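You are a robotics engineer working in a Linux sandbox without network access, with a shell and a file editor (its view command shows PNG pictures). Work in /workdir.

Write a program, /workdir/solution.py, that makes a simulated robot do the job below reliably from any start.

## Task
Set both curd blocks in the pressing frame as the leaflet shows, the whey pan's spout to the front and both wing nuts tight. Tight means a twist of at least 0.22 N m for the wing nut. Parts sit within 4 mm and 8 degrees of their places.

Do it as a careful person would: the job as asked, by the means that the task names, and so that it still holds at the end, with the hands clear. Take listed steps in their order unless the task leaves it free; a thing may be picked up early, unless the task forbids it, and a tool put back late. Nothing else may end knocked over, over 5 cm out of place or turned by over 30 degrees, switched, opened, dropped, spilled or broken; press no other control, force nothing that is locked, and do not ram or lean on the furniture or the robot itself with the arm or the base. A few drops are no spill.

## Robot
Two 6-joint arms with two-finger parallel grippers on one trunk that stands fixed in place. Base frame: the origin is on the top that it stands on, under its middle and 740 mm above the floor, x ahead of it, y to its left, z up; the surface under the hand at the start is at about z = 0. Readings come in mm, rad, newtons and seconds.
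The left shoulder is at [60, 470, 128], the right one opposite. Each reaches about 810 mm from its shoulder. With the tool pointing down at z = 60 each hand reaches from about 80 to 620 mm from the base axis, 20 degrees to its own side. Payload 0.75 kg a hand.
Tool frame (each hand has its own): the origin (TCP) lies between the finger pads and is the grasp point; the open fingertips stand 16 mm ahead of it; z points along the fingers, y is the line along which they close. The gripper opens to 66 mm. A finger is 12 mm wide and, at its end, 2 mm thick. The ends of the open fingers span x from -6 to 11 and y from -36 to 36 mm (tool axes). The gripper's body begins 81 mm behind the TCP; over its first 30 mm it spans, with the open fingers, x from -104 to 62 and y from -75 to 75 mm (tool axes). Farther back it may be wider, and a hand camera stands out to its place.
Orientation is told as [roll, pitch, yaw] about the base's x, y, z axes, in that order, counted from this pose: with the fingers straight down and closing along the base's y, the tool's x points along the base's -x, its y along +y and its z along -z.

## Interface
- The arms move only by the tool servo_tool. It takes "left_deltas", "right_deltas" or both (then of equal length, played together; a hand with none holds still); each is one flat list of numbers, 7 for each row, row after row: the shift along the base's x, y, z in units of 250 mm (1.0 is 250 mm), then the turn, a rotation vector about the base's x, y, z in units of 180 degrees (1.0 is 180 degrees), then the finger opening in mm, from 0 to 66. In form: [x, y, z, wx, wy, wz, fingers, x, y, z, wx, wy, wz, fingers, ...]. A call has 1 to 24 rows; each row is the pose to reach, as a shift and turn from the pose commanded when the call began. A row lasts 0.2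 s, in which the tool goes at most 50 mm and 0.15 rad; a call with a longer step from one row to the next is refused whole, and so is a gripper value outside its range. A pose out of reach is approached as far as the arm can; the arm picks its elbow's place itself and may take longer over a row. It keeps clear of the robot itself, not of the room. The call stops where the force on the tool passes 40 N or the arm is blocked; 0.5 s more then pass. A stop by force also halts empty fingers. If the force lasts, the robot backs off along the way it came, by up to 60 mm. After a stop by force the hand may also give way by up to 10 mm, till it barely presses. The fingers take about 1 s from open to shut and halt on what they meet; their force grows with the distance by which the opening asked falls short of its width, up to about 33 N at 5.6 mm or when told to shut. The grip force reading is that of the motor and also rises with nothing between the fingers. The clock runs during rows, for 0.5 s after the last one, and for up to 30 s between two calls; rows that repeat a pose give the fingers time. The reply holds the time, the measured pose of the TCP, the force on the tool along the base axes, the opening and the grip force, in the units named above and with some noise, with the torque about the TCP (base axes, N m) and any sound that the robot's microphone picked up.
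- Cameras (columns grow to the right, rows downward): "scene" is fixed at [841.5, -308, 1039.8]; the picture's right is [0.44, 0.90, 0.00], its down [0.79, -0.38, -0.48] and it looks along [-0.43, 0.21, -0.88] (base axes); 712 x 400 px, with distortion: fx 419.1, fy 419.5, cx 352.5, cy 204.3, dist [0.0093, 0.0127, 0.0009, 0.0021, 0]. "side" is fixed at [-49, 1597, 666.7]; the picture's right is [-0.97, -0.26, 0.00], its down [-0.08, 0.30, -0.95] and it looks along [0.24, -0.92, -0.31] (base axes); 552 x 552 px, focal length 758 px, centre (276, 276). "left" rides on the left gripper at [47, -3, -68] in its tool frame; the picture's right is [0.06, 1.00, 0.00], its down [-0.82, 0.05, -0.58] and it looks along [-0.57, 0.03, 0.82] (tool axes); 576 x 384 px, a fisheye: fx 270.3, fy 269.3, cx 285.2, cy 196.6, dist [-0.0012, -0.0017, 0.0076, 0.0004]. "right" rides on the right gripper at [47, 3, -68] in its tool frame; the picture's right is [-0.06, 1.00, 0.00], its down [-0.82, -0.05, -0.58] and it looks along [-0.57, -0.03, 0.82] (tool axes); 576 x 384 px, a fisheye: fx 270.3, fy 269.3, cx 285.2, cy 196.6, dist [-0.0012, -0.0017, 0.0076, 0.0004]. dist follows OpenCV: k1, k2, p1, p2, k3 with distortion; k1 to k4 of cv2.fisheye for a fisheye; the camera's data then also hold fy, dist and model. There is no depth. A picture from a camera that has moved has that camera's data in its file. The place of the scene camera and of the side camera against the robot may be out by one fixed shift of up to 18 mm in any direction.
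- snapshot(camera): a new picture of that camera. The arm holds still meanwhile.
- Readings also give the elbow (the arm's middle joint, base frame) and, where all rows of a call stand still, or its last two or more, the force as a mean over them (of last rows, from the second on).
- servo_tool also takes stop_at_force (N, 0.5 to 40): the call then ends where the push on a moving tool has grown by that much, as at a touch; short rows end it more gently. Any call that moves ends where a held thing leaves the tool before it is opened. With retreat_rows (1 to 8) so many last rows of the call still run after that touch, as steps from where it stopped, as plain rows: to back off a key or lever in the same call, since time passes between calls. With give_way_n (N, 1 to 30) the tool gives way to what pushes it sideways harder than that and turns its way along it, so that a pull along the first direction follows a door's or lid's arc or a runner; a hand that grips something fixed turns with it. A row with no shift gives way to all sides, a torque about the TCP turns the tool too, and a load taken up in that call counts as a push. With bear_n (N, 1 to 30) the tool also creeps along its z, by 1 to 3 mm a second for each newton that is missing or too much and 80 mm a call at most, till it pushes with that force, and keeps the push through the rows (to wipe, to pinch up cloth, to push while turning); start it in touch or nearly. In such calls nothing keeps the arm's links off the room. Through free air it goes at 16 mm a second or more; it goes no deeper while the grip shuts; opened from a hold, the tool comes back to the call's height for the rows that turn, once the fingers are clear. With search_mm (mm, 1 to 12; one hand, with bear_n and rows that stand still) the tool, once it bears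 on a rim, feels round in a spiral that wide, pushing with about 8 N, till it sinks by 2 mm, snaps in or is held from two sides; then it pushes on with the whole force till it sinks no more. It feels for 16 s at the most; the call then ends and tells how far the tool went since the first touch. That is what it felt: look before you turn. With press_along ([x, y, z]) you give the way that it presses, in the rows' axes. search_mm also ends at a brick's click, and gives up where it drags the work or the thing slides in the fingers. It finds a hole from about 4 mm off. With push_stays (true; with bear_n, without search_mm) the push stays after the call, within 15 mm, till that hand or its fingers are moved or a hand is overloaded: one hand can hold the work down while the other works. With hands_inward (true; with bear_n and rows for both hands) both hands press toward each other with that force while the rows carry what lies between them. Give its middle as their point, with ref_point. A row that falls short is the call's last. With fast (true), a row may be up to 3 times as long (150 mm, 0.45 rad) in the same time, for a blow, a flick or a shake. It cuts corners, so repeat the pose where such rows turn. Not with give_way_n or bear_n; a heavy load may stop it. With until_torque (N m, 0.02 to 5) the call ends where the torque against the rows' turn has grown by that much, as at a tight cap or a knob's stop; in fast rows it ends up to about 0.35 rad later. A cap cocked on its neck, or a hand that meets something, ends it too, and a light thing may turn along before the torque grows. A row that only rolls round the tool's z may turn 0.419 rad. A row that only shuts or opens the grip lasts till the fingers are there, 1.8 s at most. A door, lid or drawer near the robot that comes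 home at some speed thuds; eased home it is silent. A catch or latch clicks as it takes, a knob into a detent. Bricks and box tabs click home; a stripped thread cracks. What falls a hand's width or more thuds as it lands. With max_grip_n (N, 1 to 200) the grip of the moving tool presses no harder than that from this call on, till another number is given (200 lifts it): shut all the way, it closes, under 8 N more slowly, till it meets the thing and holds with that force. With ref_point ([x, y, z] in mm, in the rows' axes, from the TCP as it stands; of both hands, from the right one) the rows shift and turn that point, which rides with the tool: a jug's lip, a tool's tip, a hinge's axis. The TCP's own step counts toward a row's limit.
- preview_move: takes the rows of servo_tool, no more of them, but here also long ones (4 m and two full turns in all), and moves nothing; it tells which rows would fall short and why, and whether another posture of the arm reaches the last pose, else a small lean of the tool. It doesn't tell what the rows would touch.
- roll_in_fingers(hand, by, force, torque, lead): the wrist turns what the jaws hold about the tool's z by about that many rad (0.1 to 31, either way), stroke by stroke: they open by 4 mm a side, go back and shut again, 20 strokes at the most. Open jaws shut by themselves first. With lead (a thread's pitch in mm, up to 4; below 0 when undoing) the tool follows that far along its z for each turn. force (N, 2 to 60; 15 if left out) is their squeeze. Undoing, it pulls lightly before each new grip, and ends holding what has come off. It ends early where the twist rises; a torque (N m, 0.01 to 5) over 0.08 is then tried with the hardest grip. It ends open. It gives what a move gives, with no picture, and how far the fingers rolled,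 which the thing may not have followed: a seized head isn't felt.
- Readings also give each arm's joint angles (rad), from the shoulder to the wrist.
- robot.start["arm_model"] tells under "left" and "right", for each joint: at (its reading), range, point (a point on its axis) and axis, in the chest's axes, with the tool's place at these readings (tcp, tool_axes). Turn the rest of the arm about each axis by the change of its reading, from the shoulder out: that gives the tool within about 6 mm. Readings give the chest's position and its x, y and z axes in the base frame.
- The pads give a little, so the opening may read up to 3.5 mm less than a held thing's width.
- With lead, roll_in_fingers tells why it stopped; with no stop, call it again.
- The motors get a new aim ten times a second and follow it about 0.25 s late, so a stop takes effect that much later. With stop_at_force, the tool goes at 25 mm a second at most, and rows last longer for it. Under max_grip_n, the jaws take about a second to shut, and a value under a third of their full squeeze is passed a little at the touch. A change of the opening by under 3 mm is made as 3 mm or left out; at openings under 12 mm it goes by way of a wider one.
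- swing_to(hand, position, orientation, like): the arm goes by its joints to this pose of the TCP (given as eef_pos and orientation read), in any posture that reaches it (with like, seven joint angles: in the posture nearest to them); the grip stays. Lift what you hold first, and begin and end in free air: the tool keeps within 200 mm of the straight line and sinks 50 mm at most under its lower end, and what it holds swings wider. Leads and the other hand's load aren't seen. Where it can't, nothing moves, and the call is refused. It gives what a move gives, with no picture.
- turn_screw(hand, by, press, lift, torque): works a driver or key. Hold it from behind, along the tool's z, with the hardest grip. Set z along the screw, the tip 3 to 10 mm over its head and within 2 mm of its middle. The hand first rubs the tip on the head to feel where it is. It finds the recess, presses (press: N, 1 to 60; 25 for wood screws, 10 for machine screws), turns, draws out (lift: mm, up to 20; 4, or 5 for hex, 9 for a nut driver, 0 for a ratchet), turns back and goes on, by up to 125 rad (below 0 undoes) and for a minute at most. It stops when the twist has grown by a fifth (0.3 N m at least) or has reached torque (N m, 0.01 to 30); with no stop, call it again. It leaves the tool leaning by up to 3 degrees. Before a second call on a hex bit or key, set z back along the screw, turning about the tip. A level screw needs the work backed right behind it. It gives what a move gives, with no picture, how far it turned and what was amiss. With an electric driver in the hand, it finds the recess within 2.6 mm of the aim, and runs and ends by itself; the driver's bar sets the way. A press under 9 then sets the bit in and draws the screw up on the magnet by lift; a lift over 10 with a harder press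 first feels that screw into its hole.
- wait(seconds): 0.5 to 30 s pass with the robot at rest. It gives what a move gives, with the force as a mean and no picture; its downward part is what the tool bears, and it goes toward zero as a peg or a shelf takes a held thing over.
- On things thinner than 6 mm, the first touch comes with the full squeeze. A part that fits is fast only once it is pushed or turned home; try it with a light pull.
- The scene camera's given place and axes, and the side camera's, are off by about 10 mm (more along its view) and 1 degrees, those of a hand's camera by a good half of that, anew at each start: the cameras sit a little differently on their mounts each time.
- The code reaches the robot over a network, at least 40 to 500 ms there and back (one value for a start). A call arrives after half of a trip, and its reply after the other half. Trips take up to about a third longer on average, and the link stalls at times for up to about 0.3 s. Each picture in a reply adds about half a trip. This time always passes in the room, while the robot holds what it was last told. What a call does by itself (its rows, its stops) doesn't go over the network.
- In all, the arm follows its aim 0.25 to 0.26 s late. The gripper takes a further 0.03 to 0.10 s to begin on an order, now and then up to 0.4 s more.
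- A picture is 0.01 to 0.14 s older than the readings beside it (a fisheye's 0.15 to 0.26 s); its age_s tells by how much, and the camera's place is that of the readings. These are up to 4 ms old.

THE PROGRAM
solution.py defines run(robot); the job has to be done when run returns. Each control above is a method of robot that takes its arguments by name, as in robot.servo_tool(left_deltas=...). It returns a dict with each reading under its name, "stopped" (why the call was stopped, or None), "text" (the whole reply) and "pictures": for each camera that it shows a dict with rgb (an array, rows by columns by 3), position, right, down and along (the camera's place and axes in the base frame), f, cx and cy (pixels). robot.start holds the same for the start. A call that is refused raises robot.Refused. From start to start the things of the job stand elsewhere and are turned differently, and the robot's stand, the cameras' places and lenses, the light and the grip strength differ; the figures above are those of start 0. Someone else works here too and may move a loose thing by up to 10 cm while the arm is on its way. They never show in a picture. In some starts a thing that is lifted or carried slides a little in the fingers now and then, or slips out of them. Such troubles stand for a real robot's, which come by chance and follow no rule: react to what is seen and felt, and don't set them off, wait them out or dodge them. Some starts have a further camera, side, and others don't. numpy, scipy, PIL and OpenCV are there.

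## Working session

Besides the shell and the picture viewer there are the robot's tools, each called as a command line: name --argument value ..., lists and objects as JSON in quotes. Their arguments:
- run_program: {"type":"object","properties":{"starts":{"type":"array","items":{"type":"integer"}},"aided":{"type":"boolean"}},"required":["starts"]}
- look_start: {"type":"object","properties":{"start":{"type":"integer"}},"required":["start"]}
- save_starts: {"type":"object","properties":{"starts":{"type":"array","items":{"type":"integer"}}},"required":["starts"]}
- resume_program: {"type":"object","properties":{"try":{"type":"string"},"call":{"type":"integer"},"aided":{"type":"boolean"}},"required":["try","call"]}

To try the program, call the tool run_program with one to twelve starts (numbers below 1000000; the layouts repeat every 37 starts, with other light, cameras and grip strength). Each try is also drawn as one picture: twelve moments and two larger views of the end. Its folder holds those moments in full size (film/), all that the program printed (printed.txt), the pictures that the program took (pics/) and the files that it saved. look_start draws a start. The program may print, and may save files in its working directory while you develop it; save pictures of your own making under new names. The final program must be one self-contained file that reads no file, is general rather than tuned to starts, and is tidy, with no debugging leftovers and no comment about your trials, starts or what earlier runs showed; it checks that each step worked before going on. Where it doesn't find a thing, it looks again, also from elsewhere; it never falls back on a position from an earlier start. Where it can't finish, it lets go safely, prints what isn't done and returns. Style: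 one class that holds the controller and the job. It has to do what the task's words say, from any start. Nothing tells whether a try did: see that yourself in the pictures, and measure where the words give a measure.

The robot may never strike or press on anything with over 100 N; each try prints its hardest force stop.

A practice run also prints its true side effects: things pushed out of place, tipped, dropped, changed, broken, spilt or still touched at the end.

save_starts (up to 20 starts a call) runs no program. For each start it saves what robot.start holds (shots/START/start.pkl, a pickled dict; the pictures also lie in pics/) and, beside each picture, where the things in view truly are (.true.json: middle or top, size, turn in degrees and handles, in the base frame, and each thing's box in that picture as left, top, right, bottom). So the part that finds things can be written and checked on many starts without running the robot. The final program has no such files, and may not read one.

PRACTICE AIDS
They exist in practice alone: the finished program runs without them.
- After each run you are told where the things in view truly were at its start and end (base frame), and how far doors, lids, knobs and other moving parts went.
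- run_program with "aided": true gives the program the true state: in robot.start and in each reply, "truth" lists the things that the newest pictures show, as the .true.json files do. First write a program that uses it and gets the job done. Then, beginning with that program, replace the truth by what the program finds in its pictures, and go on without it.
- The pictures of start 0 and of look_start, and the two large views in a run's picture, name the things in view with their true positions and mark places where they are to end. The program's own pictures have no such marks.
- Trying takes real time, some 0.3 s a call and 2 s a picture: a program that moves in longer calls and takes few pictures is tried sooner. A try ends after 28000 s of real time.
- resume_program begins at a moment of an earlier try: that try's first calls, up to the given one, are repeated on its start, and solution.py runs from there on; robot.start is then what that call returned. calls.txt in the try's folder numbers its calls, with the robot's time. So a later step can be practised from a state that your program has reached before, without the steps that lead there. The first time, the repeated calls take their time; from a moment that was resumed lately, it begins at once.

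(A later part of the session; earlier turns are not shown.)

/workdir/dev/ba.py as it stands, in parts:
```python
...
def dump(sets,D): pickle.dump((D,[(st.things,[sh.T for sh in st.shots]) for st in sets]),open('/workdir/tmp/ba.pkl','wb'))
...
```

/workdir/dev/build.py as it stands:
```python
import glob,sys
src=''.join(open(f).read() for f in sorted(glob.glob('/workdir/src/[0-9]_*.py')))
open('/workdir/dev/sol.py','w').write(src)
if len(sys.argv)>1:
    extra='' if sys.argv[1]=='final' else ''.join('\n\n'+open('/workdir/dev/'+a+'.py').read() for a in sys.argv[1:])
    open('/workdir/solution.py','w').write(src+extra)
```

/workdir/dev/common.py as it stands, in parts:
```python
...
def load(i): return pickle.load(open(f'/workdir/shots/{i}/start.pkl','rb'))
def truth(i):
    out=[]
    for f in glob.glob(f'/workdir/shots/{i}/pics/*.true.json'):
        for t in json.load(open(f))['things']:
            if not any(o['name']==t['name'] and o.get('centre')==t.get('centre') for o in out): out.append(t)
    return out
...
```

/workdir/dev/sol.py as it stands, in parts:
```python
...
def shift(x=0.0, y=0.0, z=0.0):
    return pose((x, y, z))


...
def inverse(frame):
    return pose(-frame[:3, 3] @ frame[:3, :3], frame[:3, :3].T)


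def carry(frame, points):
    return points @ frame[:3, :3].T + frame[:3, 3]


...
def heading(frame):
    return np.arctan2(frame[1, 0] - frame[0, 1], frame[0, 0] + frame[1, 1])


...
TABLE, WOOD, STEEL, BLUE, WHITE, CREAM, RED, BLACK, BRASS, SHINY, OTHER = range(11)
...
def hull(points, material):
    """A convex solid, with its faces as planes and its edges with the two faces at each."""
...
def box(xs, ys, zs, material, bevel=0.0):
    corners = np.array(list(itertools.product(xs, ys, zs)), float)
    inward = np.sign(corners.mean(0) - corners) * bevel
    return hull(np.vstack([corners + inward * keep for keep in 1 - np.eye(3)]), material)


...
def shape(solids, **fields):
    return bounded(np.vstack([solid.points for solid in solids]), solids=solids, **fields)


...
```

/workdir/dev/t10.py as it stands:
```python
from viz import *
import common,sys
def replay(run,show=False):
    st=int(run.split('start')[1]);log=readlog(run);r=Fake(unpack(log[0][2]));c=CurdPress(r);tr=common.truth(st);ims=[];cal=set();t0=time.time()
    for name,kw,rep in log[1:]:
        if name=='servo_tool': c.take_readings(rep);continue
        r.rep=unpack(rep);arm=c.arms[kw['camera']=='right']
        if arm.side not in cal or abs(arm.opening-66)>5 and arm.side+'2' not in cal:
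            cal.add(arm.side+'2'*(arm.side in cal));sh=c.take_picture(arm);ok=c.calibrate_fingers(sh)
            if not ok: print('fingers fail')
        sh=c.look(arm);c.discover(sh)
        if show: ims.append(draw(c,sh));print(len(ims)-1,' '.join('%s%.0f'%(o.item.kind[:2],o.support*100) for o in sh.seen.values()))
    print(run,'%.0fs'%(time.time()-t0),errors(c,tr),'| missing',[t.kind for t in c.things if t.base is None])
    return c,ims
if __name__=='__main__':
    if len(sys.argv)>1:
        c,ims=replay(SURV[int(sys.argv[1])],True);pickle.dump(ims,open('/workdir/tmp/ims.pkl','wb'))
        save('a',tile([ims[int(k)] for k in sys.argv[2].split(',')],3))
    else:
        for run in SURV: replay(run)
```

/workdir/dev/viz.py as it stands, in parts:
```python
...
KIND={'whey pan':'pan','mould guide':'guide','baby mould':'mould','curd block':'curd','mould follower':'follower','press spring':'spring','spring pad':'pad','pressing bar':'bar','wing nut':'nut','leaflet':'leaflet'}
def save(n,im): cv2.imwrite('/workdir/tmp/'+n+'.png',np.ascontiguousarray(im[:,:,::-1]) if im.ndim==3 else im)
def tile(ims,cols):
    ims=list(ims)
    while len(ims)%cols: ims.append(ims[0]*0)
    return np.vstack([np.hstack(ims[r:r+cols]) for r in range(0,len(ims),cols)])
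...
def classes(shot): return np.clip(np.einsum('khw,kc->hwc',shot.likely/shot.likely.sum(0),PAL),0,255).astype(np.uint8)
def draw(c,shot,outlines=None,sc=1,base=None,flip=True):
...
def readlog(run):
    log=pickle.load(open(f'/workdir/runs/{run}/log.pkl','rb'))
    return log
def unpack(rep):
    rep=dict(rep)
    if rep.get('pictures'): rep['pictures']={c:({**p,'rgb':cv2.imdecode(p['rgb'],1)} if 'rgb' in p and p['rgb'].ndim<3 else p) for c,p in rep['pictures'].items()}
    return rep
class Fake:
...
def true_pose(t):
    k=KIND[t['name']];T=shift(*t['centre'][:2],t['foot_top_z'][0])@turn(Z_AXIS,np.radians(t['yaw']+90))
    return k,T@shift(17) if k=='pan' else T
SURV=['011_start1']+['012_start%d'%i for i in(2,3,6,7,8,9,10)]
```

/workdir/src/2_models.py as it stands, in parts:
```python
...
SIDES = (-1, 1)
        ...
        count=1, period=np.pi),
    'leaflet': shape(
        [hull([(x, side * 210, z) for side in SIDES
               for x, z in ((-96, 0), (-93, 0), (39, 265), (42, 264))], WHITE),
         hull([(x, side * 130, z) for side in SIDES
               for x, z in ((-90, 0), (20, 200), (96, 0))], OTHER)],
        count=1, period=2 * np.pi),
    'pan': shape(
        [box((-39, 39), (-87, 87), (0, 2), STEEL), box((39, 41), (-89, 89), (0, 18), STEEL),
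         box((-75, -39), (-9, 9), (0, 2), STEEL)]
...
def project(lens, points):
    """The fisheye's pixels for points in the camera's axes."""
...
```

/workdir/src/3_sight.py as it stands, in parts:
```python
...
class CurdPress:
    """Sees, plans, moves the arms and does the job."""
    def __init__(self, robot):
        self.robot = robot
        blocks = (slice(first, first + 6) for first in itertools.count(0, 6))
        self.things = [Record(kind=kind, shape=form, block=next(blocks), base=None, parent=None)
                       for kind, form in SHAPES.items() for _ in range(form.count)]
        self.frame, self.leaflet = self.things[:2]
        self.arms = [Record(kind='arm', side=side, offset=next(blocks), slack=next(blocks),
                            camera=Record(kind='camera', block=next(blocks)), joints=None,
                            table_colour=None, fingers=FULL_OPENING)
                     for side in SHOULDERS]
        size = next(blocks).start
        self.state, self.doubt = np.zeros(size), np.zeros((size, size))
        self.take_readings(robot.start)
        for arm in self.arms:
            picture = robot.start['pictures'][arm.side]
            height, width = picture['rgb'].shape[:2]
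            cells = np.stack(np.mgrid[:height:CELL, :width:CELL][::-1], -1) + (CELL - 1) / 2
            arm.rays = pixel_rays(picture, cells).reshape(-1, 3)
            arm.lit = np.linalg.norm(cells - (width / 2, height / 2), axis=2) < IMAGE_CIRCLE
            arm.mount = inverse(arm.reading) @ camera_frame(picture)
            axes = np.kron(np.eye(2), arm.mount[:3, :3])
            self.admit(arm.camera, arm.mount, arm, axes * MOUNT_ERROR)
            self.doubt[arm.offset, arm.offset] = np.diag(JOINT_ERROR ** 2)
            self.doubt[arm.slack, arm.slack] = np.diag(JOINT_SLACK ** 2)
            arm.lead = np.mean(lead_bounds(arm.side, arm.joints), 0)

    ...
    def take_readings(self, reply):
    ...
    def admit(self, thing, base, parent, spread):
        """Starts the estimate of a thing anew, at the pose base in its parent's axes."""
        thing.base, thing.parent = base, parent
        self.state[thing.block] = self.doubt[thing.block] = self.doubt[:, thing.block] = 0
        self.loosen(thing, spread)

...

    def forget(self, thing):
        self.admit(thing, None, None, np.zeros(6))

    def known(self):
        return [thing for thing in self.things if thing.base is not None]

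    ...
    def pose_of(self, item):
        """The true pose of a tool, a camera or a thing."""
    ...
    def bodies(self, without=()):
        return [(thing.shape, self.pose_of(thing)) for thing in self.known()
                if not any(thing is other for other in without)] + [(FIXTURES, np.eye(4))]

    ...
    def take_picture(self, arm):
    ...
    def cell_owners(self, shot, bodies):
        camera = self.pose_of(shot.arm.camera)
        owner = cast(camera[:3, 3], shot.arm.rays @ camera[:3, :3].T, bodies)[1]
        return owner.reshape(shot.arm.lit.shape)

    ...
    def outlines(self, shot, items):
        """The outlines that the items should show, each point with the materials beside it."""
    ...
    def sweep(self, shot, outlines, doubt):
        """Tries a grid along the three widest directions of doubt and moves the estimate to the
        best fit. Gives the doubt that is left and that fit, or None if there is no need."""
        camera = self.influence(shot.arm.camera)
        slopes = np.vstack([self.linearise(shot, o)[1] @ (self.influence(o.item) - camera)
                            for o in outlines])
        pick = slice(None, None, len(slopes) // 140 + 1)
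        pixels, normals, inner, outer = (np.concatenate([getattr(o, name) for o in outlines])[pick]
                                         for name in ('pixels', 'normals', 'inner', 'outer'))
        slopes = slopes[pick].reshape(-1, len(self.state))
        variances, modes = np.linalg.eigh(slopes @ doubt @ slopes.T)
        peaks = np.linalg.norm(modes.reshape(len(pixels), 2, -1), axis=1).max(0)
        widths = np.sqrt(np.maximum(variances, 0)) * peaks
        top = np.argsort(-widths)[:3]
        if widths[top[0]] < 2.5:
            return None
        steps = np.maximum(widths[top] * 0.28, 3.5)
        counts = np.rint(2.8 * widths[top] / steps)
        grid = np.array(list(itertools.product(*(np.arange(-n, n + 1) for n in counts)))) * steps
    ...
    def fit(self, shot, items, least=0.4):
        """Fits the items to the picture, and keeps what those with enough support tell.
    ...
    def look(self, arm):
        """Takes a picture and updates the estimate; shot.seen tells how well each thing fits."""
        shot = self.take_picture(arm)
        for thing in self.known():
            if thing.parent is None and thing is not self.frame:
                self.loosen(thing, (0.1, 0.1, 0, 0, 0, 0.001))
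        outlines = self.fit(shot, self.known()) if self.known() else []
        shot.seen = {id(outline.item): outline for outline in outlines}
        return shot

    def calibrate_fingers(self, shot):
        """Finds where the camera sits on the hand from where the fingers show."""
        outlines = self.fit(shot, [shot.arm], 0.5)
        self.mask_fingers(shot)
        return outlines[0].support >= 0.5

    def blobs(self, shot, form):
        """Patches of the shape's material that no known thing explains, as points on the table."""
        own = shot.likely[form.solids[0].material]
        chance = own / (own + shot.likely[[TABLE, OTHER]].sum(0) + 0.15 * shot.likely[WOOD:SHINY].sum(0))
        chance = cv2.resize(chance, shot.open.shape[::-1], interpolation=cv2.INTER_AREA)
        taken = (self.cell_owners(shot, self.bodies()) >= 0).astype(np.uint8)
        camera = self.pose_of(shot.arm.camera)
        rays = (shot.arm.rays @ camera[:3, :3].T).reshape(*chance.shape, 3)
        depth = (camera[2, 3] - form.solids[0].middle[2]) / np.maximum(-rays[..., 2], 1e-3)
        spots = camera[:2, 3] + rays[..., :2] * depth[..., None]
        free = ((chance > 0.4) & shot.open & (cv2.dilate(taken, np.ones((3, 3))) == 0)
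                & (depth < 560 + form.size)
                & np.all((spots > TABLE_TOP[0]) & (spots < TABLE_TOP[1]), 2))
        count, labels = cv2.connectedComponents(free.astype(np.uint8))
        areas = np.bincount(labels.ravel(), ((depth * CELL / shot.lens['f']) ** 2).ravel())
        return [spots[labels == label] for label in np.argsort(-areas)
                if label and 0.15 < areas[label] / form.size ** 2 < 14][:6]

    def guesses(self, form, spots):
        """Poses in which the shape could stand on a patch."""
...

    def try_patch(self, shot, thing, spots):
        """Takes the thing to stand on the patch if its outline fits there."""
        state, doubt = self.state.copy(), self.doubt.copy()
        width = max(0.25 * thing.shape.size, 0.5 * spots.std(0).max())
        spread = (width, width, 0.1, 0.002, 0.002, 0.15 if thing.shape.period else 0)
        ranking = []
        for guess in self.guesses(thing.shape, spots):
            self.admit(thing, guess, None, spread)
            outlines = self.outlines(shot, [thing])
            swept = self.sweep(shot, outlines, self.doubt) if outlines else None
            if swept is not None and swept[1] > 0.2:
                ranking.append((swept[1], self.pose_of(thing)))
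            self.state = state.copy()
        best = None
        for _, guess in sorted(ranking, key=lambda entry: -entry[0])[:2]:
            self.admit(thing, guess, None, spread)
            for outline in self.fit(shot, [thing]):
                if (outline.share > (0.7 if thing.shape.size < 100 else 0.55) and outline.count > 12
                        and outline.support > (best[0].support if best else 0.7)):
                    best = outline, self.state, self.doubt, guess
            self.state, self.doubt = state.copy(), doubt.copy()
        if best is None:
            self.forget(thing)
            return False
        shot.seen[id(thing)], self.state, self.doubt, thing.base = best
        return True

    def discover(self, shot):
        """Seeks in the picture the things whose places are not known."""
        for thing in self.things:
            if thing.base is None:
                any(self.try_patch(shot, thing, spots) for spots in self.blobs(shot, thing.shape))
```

View /workdir/tmp/a.png

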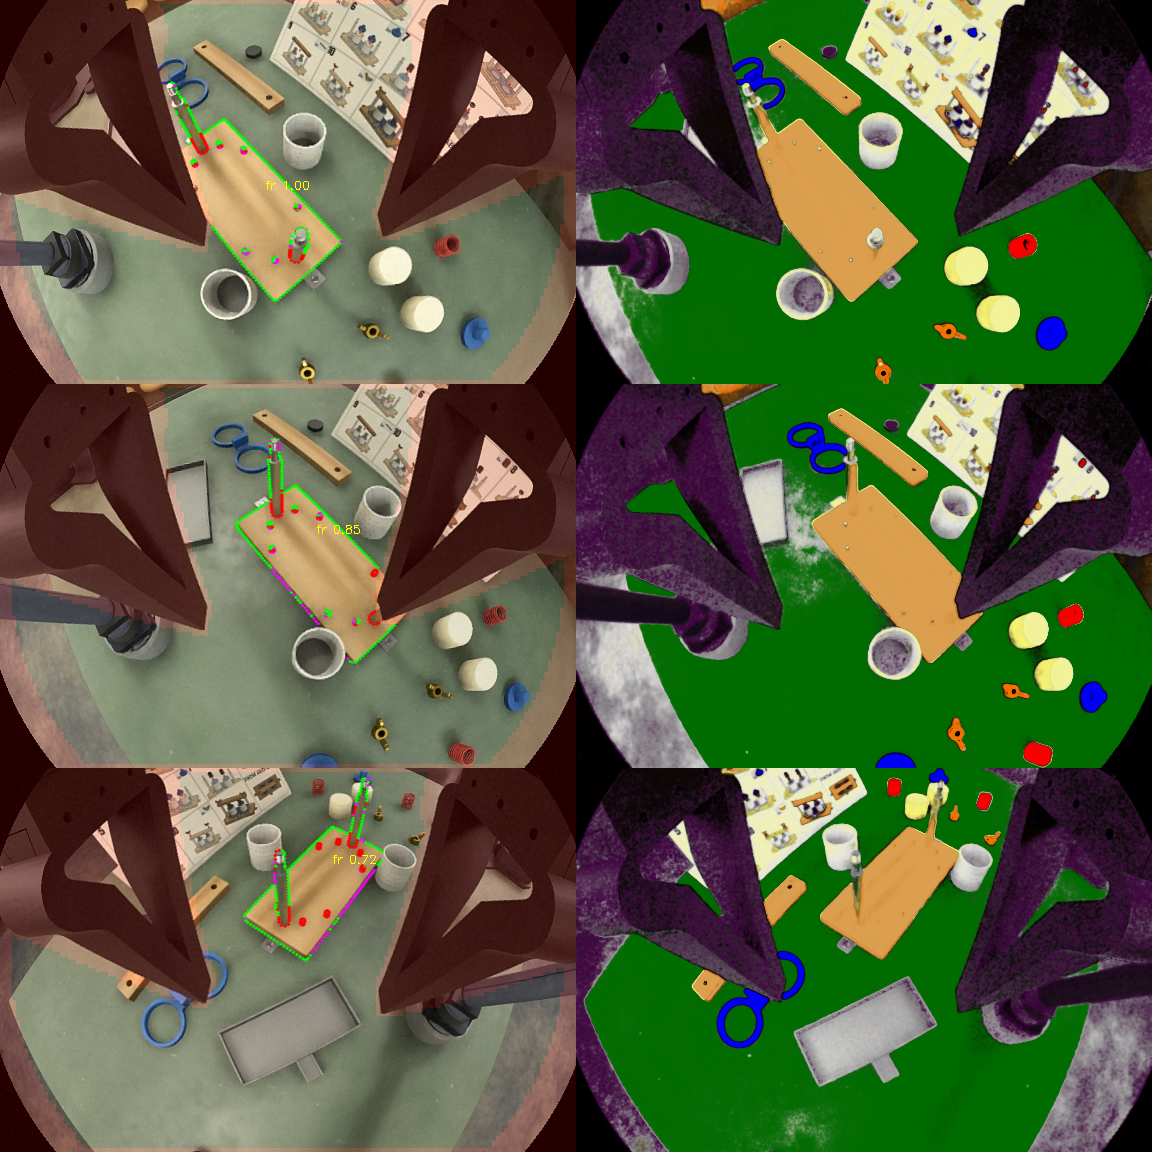

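```bash
cd /workdir/dev; export OPENBLAS_NUM_THREADS=1; cat > t12.py <<'E'
from viz import *
import common,sys,sol
# leaflet geometry: grid over top x and bottom x using tracked estimates
shots=[]
for run in SURV:
    st=int(run.split('start')[1]);log=readlog(run);r=Fake(unpack(log[0][2]));c=CurdPress(r);tr=common.truth(st);n=-1
    c.things.remove(c.leaflet);P=[]
    for name,kw,rep in log[1:]:
        if name=='servo_tool': c.take_readings(rep);continue
        n+=1;r.rep=unpack(rep);arm=c.arms[kw['camera']=='right']
        if n in(0,10): c.calibrate_fingers(c.take_picture(arm))
        sh=c.look(arm);c.discover(sh)
        if n in(0,1,2,9,10,11,12,19):
            # express camera in true world by mean offset of small parts
            E=[]
            for t in c.known():
                if t.kind in('mould','curd','follower','spring','pad'):
                    m=carry(c.pose_of(t),t.shape.middle);E.append(min((m-np.array(x['centre']) for x in tr if KIND.get(x['name'])==t.kind),key=np.linalg.norm))
            e=np.median(E,0);e[2]=0
            shots.append((st,n,shift(*-e)@c.pose_of(arm.camera),sh.lens,[true_pose(t)[1] for t in tr if t['name']=='leaflet']))
pickle.dump(shots,open('/workdir/tmp/leaf.pkl','wb'))
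E
python t12.py; cat > t13.py <<'E'
from viz import *
S=pickle.load(open('/workdir/tmp/leaf.pkl','rb'));ims=[]
for st,n,cam,lens,L in S:
    if not L or st not in(1,9,3) or n not in(0,9,19): continue
    im=lens['rgb'].copy();T=inverse(cam)@L[0]
    for xt,col in((0,(255,0,0)),(39,(0,255,0)),(80,(0,0,255))):
        C=np.array([(-96,-210,0),(xt,-210,265),(xt,210,265),(-96,210,0),(-96,-210,0)],float)
        pts=np.vstack([np.linspace(a,b,30) for a,b in zip(C,C[1:])]);q=carry(T,pts);u=project(lens,q[q[:,2]>0])
        for p in u: cv2.circle(im,(int(p[0]),int(p[1])),1,col,-1)
    ims.append(im[::-1,::-1])
save('a',tile(ims,3))
E
python t13.py
```

```text
(no output)
```

View /workdir/tmp/a.png

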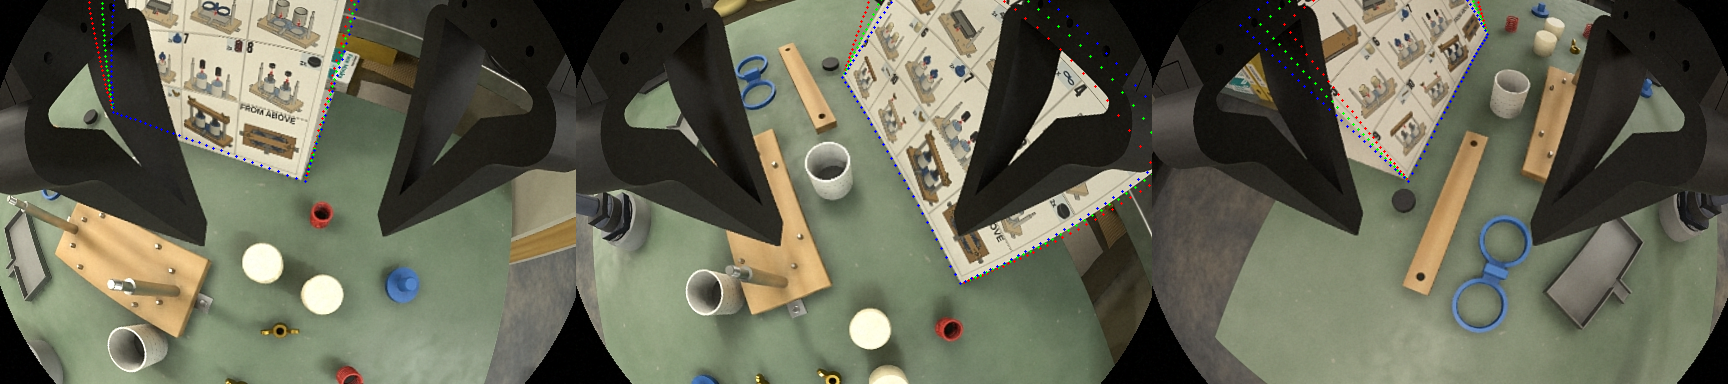

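```bash
cd /workdir; python - <<'E'
p='src/2_models.py';s=open(p).read()
a=s.index("    'leaflet': shape(");b=s.index("    'pan': shape(")
s=s[:a]+'''    'leaflet': shape(
        [hull([(x, side * 210, z) for side in SIDES
               for x, z in ((-96, 2), (-93, 0), (93, 265), (96, 263))], CREAM),
         box((-93, 96), (-210, 210), (0, 3), CREAM),
         hull([(x, side * 130, z) for side in SIDES
               for x, z in ((-90, 0), (85, 245), (85, 0))], OTHER)],
        count=1, period=2 * np.pi),
'''+s[b:]
open(p,'w').write(s)
p='src/3_sight.py';s=open(p).read()
s=s.replace('''        pick = slice(None, None, len(slopes) // 140 + 1)
        pixels, normals, inner, outer = (np.concatenate([getattr(o, name) for o in outlines])[pick]
                                         for name in ('pixels', 'normals', 'inner', 'outer'))
        slopes = slopes[pick].reshape(-1, len(self.state))
''','''        columns = [np.concatenate([getattr(outline, name) for outline in outlines])
                   for name in ('pixels', 'normals', 'inner', 'outer')]
        pick = np.nonzero((columns[2] != SHINY) & (columns[3] != SHINY))[0]
        if len(pick) < 10:
            return None
        pick = pick[::len(pick) // 140 + 1]
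        pixels, normals, inner, outer = (column[pick] for column in columns)
        slopes = slopes[pick].reshape(-1, len(self.state))
''')
open(p,'w').write(s)
E
cd dev;export OPENBLAS_NUM_THREADS=1; python build.py; cat > t11.py <<'E'
from viz import *
import common,sys,sol
run=SURV[6];log=readlog(run);r=Fake(unpack(log[0][2]));c=CurdPress(r);tr=common.truth(9);n=-1;ims=[]
for name,kw,rep in log[1:]:
    if name=='servo_tool': c.take_readings(rep);continue
    n+=1;r.rep=unpack(rep);arm=c.arms[kw['camera']=='right']
    if n in(0,10): c.calibrate_fingers(c.take_picture(arm))
    sh=c.look(arm)
    if n in(0,1,2):
      for th in c.things[:2]:
        if th.base is not None: continue
        B=c.blobs(sh,th.shape);print(th.kind,[(len(b),b.mean(0)) for b in B])
        st,db=c.state.copy(),c.doubt.copy()
        for g in c.guesses(th.shape,B[0]) if B else []:
            w=max(0.25*th.shape.size,0.5*B[0].std(0).max())
            c.admit(th,g,None,(w,w,.1,.002,.002,.15));s=c.sweep(sh,c.outlines(sh,[th]),c.doubt);print(n,w,s and s[1],c.pose_of(th)[:3,3],heading(c.pose_of(th)))
            c.state,c.doubt=st.copy(),db.copy()
            c.admit(th,g,None,(w,w,.1,.002,.002,.15));o=c.fit(sh,[th]);print('   ',o[0].support,o[0].share,o[0].count,c.pose_of(th)[:3,3],heading(c.pose_of(th)))
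            c.state,c.doubt=st.copy(),db.copy()
        c.forget(th)
    c.discover(sh)
    if n==2: break
E
python t11.py
```

```text
frame [(623, array([ 258.981, -115.611]))]
0 42.13193430001868 0.35888362 [261.582 -94.856   0.   ] -3.110689407287112
    0.9665847778320312 0.783068783068783 95 [248.703 -96.891  -0.   ] -3.076390729722125
0 42.13193430001868 0.19983216 [ 303.182 -138.106   -0.   ] -1.4317953603672078
    0.38649428332293473 0.7613065326633166 108 [ 258.981 -115.611    0.   ] -1.421087108000465
leaflet [(1219, array([ 570.242, -186.103]))]
0 66.55460633945633 0.1881555 [600.31  -99.364   0.   ] 0.028967818761978383
    0.9093649853235004 0.471563981042654 87 [581.29  -87.132  -0.001] -0.0130748596909302
0 66.55460633945633 0.30832058 [ 576.88  -101.796    0.   ] 0.045934355311166
    0.907940568595097 0.471563981042654 87 [570.597 -76.632  -0.001] 0.02784022617502834
0 66.55460633945633 0.33816883 [ 583.815 -169.428    0.   ] 0.1431585004874012
    0.6440677966101694 0.49382716049382713 59 [ 575.626 -185.6      0.   ] 0.09154491210217446
leaflet [(715, array([490.528, -49.797]))]
1 66.55460633945633 0.30881777 [588.418 -87.279   0.   ] -0.02996417098273945
    0.9380530973451328 0.42892156862745096 113 [577.631 -76.476  -0.001] 0.007987364560496592
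1 66.55460633945633 0.38861516 [579.324 -85.242   0.   ] 0.03122643277350964
    0.9380530973451328 0.42892156862745096 113 [577.09  -75.872  -0.001] 0.009555144664765222
1 66.55460633945633 0.33294287 [573.69  -85.068   0.   ] 0.07016266540992852
    0.9292035398230089 0.42892156862745096 113 [576.554 -75.088  -0.001] 0.011099266034559687
leaflet [(291, array([435.598,  -2.694]))]
2 66.55460633945633 0.3404293 [570.041 -87.045   0.   ] -0.09734588869082905
    0.9647180961840081 0.2909604519774011 66 [577.03  -79.026   0.   ] 0.005341160639779083
2 66.55460633945633 0.23464112 [546.75   83.143   0.   ] 0.06205874177925285
    0.7164179104477612 0.35964912280701755 67 [576.537  -2.373   0.   ] 0.00405624147895236
2 66.55460633945633 0.21137959 [565.712 -18.508   0.   ] 0.08048181016740305
    0.7146258634679458 0.35964912280701755 68 [576.471  -1.783   0.   ] 0.0059757882635367065
```

```bash
cd /workdir; python - <<'E'
p='src/3_sight.py';s=open(p).read()
a=s.index("    def try_patch(")
s=s[:a]+'''    def try_patch(self, shot, thing, spots):
        """Takes the thing to stand on the patch if its outline fits there better than before."""
        state, doubt, before = self.state.copy(), self.doubt.copy(), (thing.base, thing.parent)
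        width = max(0.25 * thing.shape.size, 0.5 * spots.std(0).max())
        spread = (width, width, 0.1, 0.002, 0.002, 0.15 if thing.shape.period else 0)
        ranking = []
        for guess in self.guesses(thing.shape, spots):
            self.admit(thing, guess, None, spread)
            outlines = self.outlines(shot, [thing])
            swept = self.sweep(shot, outlines, self.doubt) if outlines else None
            if swept is not None and swept[1] > 0.2:
                ranking.append((swept[1], self.pose_of(thing)))
            self.state = state.copy()
        best, support = None, max(0.72, self.support(shot, thing) + 0.15)
        share, count = (0.4, 60) if thing is self.leaflet else (0.7, 12)
        for _, guess in sorted(ranking, key=lambda entry: -entry[0])[:2]:
            self.admit(thing, guess, None, spread)
            for outline in self.fit(shot, [thing]):
                if outline.share > share and outline.count > count and outline.support > support:
                    best, support = (outline, self.state, self.doubt, guess), outline.support
            self.state, self.doubt = state.copy(), doubt.copy()
        if best is None:
            self.state, self.doubt, (thing.base, thing.parent) = state, doubt, before
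            return False
        shot.seen[id(thing)], self.state, self.doubt, thing.base = best
        thing.trust = 1
        return True

    @staticmethod
    def support(shot, thing):
        return shot.seen[id(thing)].support if id(thing) in shot.seen else 0.0

    def discover(self, shot):
        """Seeks in the picture the things whose places are not known or not confirmed."""
        tried = set()
        for thing in sorted(self.things, key=lambda thing: thing.trust):
            if thing.trust < 2 and self.support(shot, thing) < 0.7 and thing.kind not in tried:
                patches = self.blobs(shot, thing)
                if not any(self.try_patch(shot, thing, spots) for spots in patches):
                    tried.add(thing.kind)

'''
s=s.replace("def blobs(self, shot, form):","def blobs(self, shot, thing):").replace('''"""Patches of the shape's material that no known thing explains, as points on the table."""
''','''"""Patches of the thing's material that no other thing explains, as points on the table."""
        form = thing.shape
''').replace("taken = (self.cell_owners(shot, self.bodies()) >= 0)","taken = (self.cell_owners(shot, self.bodies([thing])) >= 0)")
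s=s.replace('''        shot.seen = {id(outline.item): outline for outline in outlines}
''','''        shot.seen = {id(outline.item): outline for outline in outlines}
        for outline in outlines:
            thing = outline.item
            if thing.parent is None and outline.count > 12:
                if outline.support > 0.75:
                    thing.trust = min(thing.trust + 1, 3)
                elif outline.support < 0.5 and outline.share > 0.4:
                    thing.trust = max(thing.trust - (2 if outline.share > 0.8 else 1), 0)
''')
s=s.replace("block=next(blocks), base=None, parent=None)\n","block=next(blocks), base=None, parent=None,\n                              trust=-1)\n")
s=s.replace('''    def forget(self, thing):
        self.admit(thing, None, None, np.zeros(6))

''','')
open(p,'w').write(s)
E
cd dev;export OPENBLAS_NUM_THREADS=1; python build.py; python t10.py; cat > t14.py <<'E'
from viz import *
ims=[]
for run in SURV:
    log=readlog(run);r=Fake(unpack(log[0][2]));c=CurdPress(r);n=-1
    for name,kw,rep in log[1:]:
        if name=='servo_tool': c.take_readings(rep);continue
        n+=1
        if n not in(0,4,10,14): continue
        r.rep=unpack(rep);arm=c.arms[kw['camera']=='right'];sh=c.take_picture(arm);o=c.fit(sh,[arm],.5);print(run,n,'%.2f'%o[0].support,c.state[arm.camera.block][:3],c.state[arm.camera.block][3:]*1e3)
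        if o[0].support<.55: ims+=[draw(c,sh,o),np.ascontiguousarray(classes(sh)[::-1,::-1])]
save('a',tile(ims[:8],2))
E
python t14.py
```

```text
011_start1 11s fra(367,-39) lea(686,-59) pan(-3,0) bar(-3,0) gui(-4,1) mou(-4,-0) mou(-4,0) cur(-3,1) cur(-4,0) fol(-3,0) fol(-4,1) spr(-4,-0) spr(-4,0) pad(-3,1) pad(-4,2) nut(-4,1) nut(-4,1) | missing []
012_start2 13s fra(364,-45) lea(-5,-4) pan(-6,-4) bar(-5,-2) gui(-4,-3) mou(-4,-4) mou(-3,-4) cur(-4,-4) cur(-4,-4) fol(-4,-5) fol(-7,-6) spr(-7,-8) spr(-4,-3) pad(-6,-5) pad(-7,-3) nut(-7,-6) nut(-7,-6) | missing []
012_start3 9s fra(373,61) lea(687,35) pan(2,1) bar(2,2) gui(1,1) mou(3,3) mou(4,2) cur(4,2) cur(3,3) fol(3,1) fol(4,2) spr(4,2) spr(3,1) pad(0,2) pad(2,-0) nut(3,1) nut(3,1) | missing []
fingers fail
fingers fail
012_start6 7s fra(379,-39) lea(692,-48) pan(7,-0) bar(7,-0) gui(8,-0) mou(10,-1) mou(9,-0) cur(9,-0) cur(9,0) fol(10,0) fol(9,-1) spr(10,-0) spr(8,-0) pad(7,0) pad(8,1) nut(8,-0) nut(9,0) | missing []
012_start7 7s fra(370,-41) lea(678,-15) pan(-1,-2) bar(0,-2) gui(-0,-1) mou(-1,-3) mou(-1,-3) cur(-1,-3) cur(-0,-3) fol(-0,-3) fol(-1,-2) spr(0,-3) spr(-1,-3) pad(-0,-1) pad(-0,-2) nut(-1,-3) nut(-1,-3) | missing []
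fingers fail
012_start8 9s fra(369,60) lea(687,16) pan(-2,0) bar(-1,1) gui(-2,1) mou(1,-1) mou(0,1) cur(0,-0) cur(0,-1) fol(-1,-1) fol(2,0) spr(-1,-1) spr(-0,-1) pad(-3,1) pad(-2,0) nut(-0,-0) nut(-1,-0) | missing []
012_start9 7s fra(265,-89) lea(-4,1) pan(-5,1) bar(-4,2) gui(-5,1) mou(-5,2) mou(-4,1) cur(-5,1) cur(-6,1) fol(-5,1) fol(-6,2) spr(-5,2) spr(-5,1) pad(-4,1) pad(-4,1) nut(-6,2) nut(-5,1) | missing []
fingers fail
012_start10 8s fra(373,-34) lea(692,-31) pan(-2,5) bar(-1,9) gui(-1,7) mou(6,8) mou(9,10) cur(4,8) cur(8,8) fol(3,3) fol(3,8) spr(5,4) spr(10,3) pad(-4,8) pad(-2,2) nut(5,3) nut(6,6) | missing []
011_start1 0 0.92 [ 0.39  0.5  -5.61] [ 0.74 -0.74  3.96]
011_start1 4 0.58 [ 0.41  0.75 -5.79] [ 2.84 -1.31  5.  ]
011_start1 10 0.87 [-6.72 -0.94  1.57] [ 0.65 -4.76 -9.55]
011_start1 14 0.71 [-6.67 -1.03  1.31] [ -0.35  -6.21 -10.11]
012_start2 0 0.82 [ 2.34  3.79 -1.57] [-6.18  0.12 -7.12]
012_start2 4 0.58 [ 2.37  3.74 -1.85] [-6.5  -0.89 -7.48]
012_start2 10 0.79 [-4.22  0.51  1.37] [ 2.65 -4.46 -8.27]
012_start2 14 0.69 [-4.12  0.32  1.  ] [ 0.87 -6.73 -9.34]
012_start3 0 0.88 [-1.59  3.08 -7.91] [ 6.78 -0.95 -5.12]
012_start3 4 0.56 [-1.59  3.45 -8.13] [ 9.43 -1.69 -3.72]
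012_start3 10 0.91 [-3.8  -0.52  3.41] [ 6.77 -3.96 -4.27]
012_start3 14 0.51 [-3.79 -0.69  3.27] [ 5.29 -4.49 -4.97]
012_start6 0 0.91 [-0.84 -3.35  9.78] [0.78 3.42 0.08]
012_start6 4 0.42 [-0.84 -3.35  9.78] [0.78 3.42 0.08]
012_start6 10 0.92 [-5.58 -1.56 -0.9 ] [ 2.79 -0.53 -7.54]
012_start6 14 0.47 [-5.58 -1.56 -0.9 ] [ 2.79 -0.53 -7.54]
012_start7 0 0.86 [-3.44  2.08 -5.35] [-1.16  1.85  6.48]
012_start7 4 0.72 [-3.51  2.17 -5.72] [-0.71  2.19  6.9 ]
012_start7 10 0.97 [ 3.75 -0.61 -0.79] [-3.05 -1.9  -7.82]
012_start7 14 0.52 [ 3.77 -0.87 -1.09] [-5.07 -2.57 -8.91]
012_start8 0 0.93 [ 0.27  5.43 -0.69] [-0.85  5.92  2.65]
012_start8 4 0.67 [ 0.26  5.41 -1.11] [-1.11  5.52  2.57]
012_start8 10 0.87 [-1.94  2.74  9.2 ] [-8.4   2.67 -1.63]
012_start8 14 0.50 [-1.94  2.74  9.2 ] [-8.4   2.67 -1.63]
012_start9 0 0.89 [ 0.55  1.27 -3.85] [ 5.   -4.02 -4.29]
012_start9 4 0.90 [ 0.56  1.15 -4.27] [ 3.98 -4.58 -4.68]
012_start9 10 0.86 [ 1.53 -0.05 -5.56] [-0.05 -5.73 -6.01]
012_start9 14 0.94 [ 1.6   0.13 -6.06] [ 1.35 -7.29 -5.22]
012_start10 0 0.78 [ 2.59  1.89 -0.16] [2.14 0.2  1.74]
012_start10 4 0.40 [ 2.59  1.89 -0.16] [2.14 0.2  1.74]
012_start10 10 0.94 [ 2.12 -1.12  4.23] [ 1.62  7.41 -5.3 ]
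012_start10 14 0.63 [ 2.1  -1.31  3.86] [-0.14  6.92 -6.22]
```

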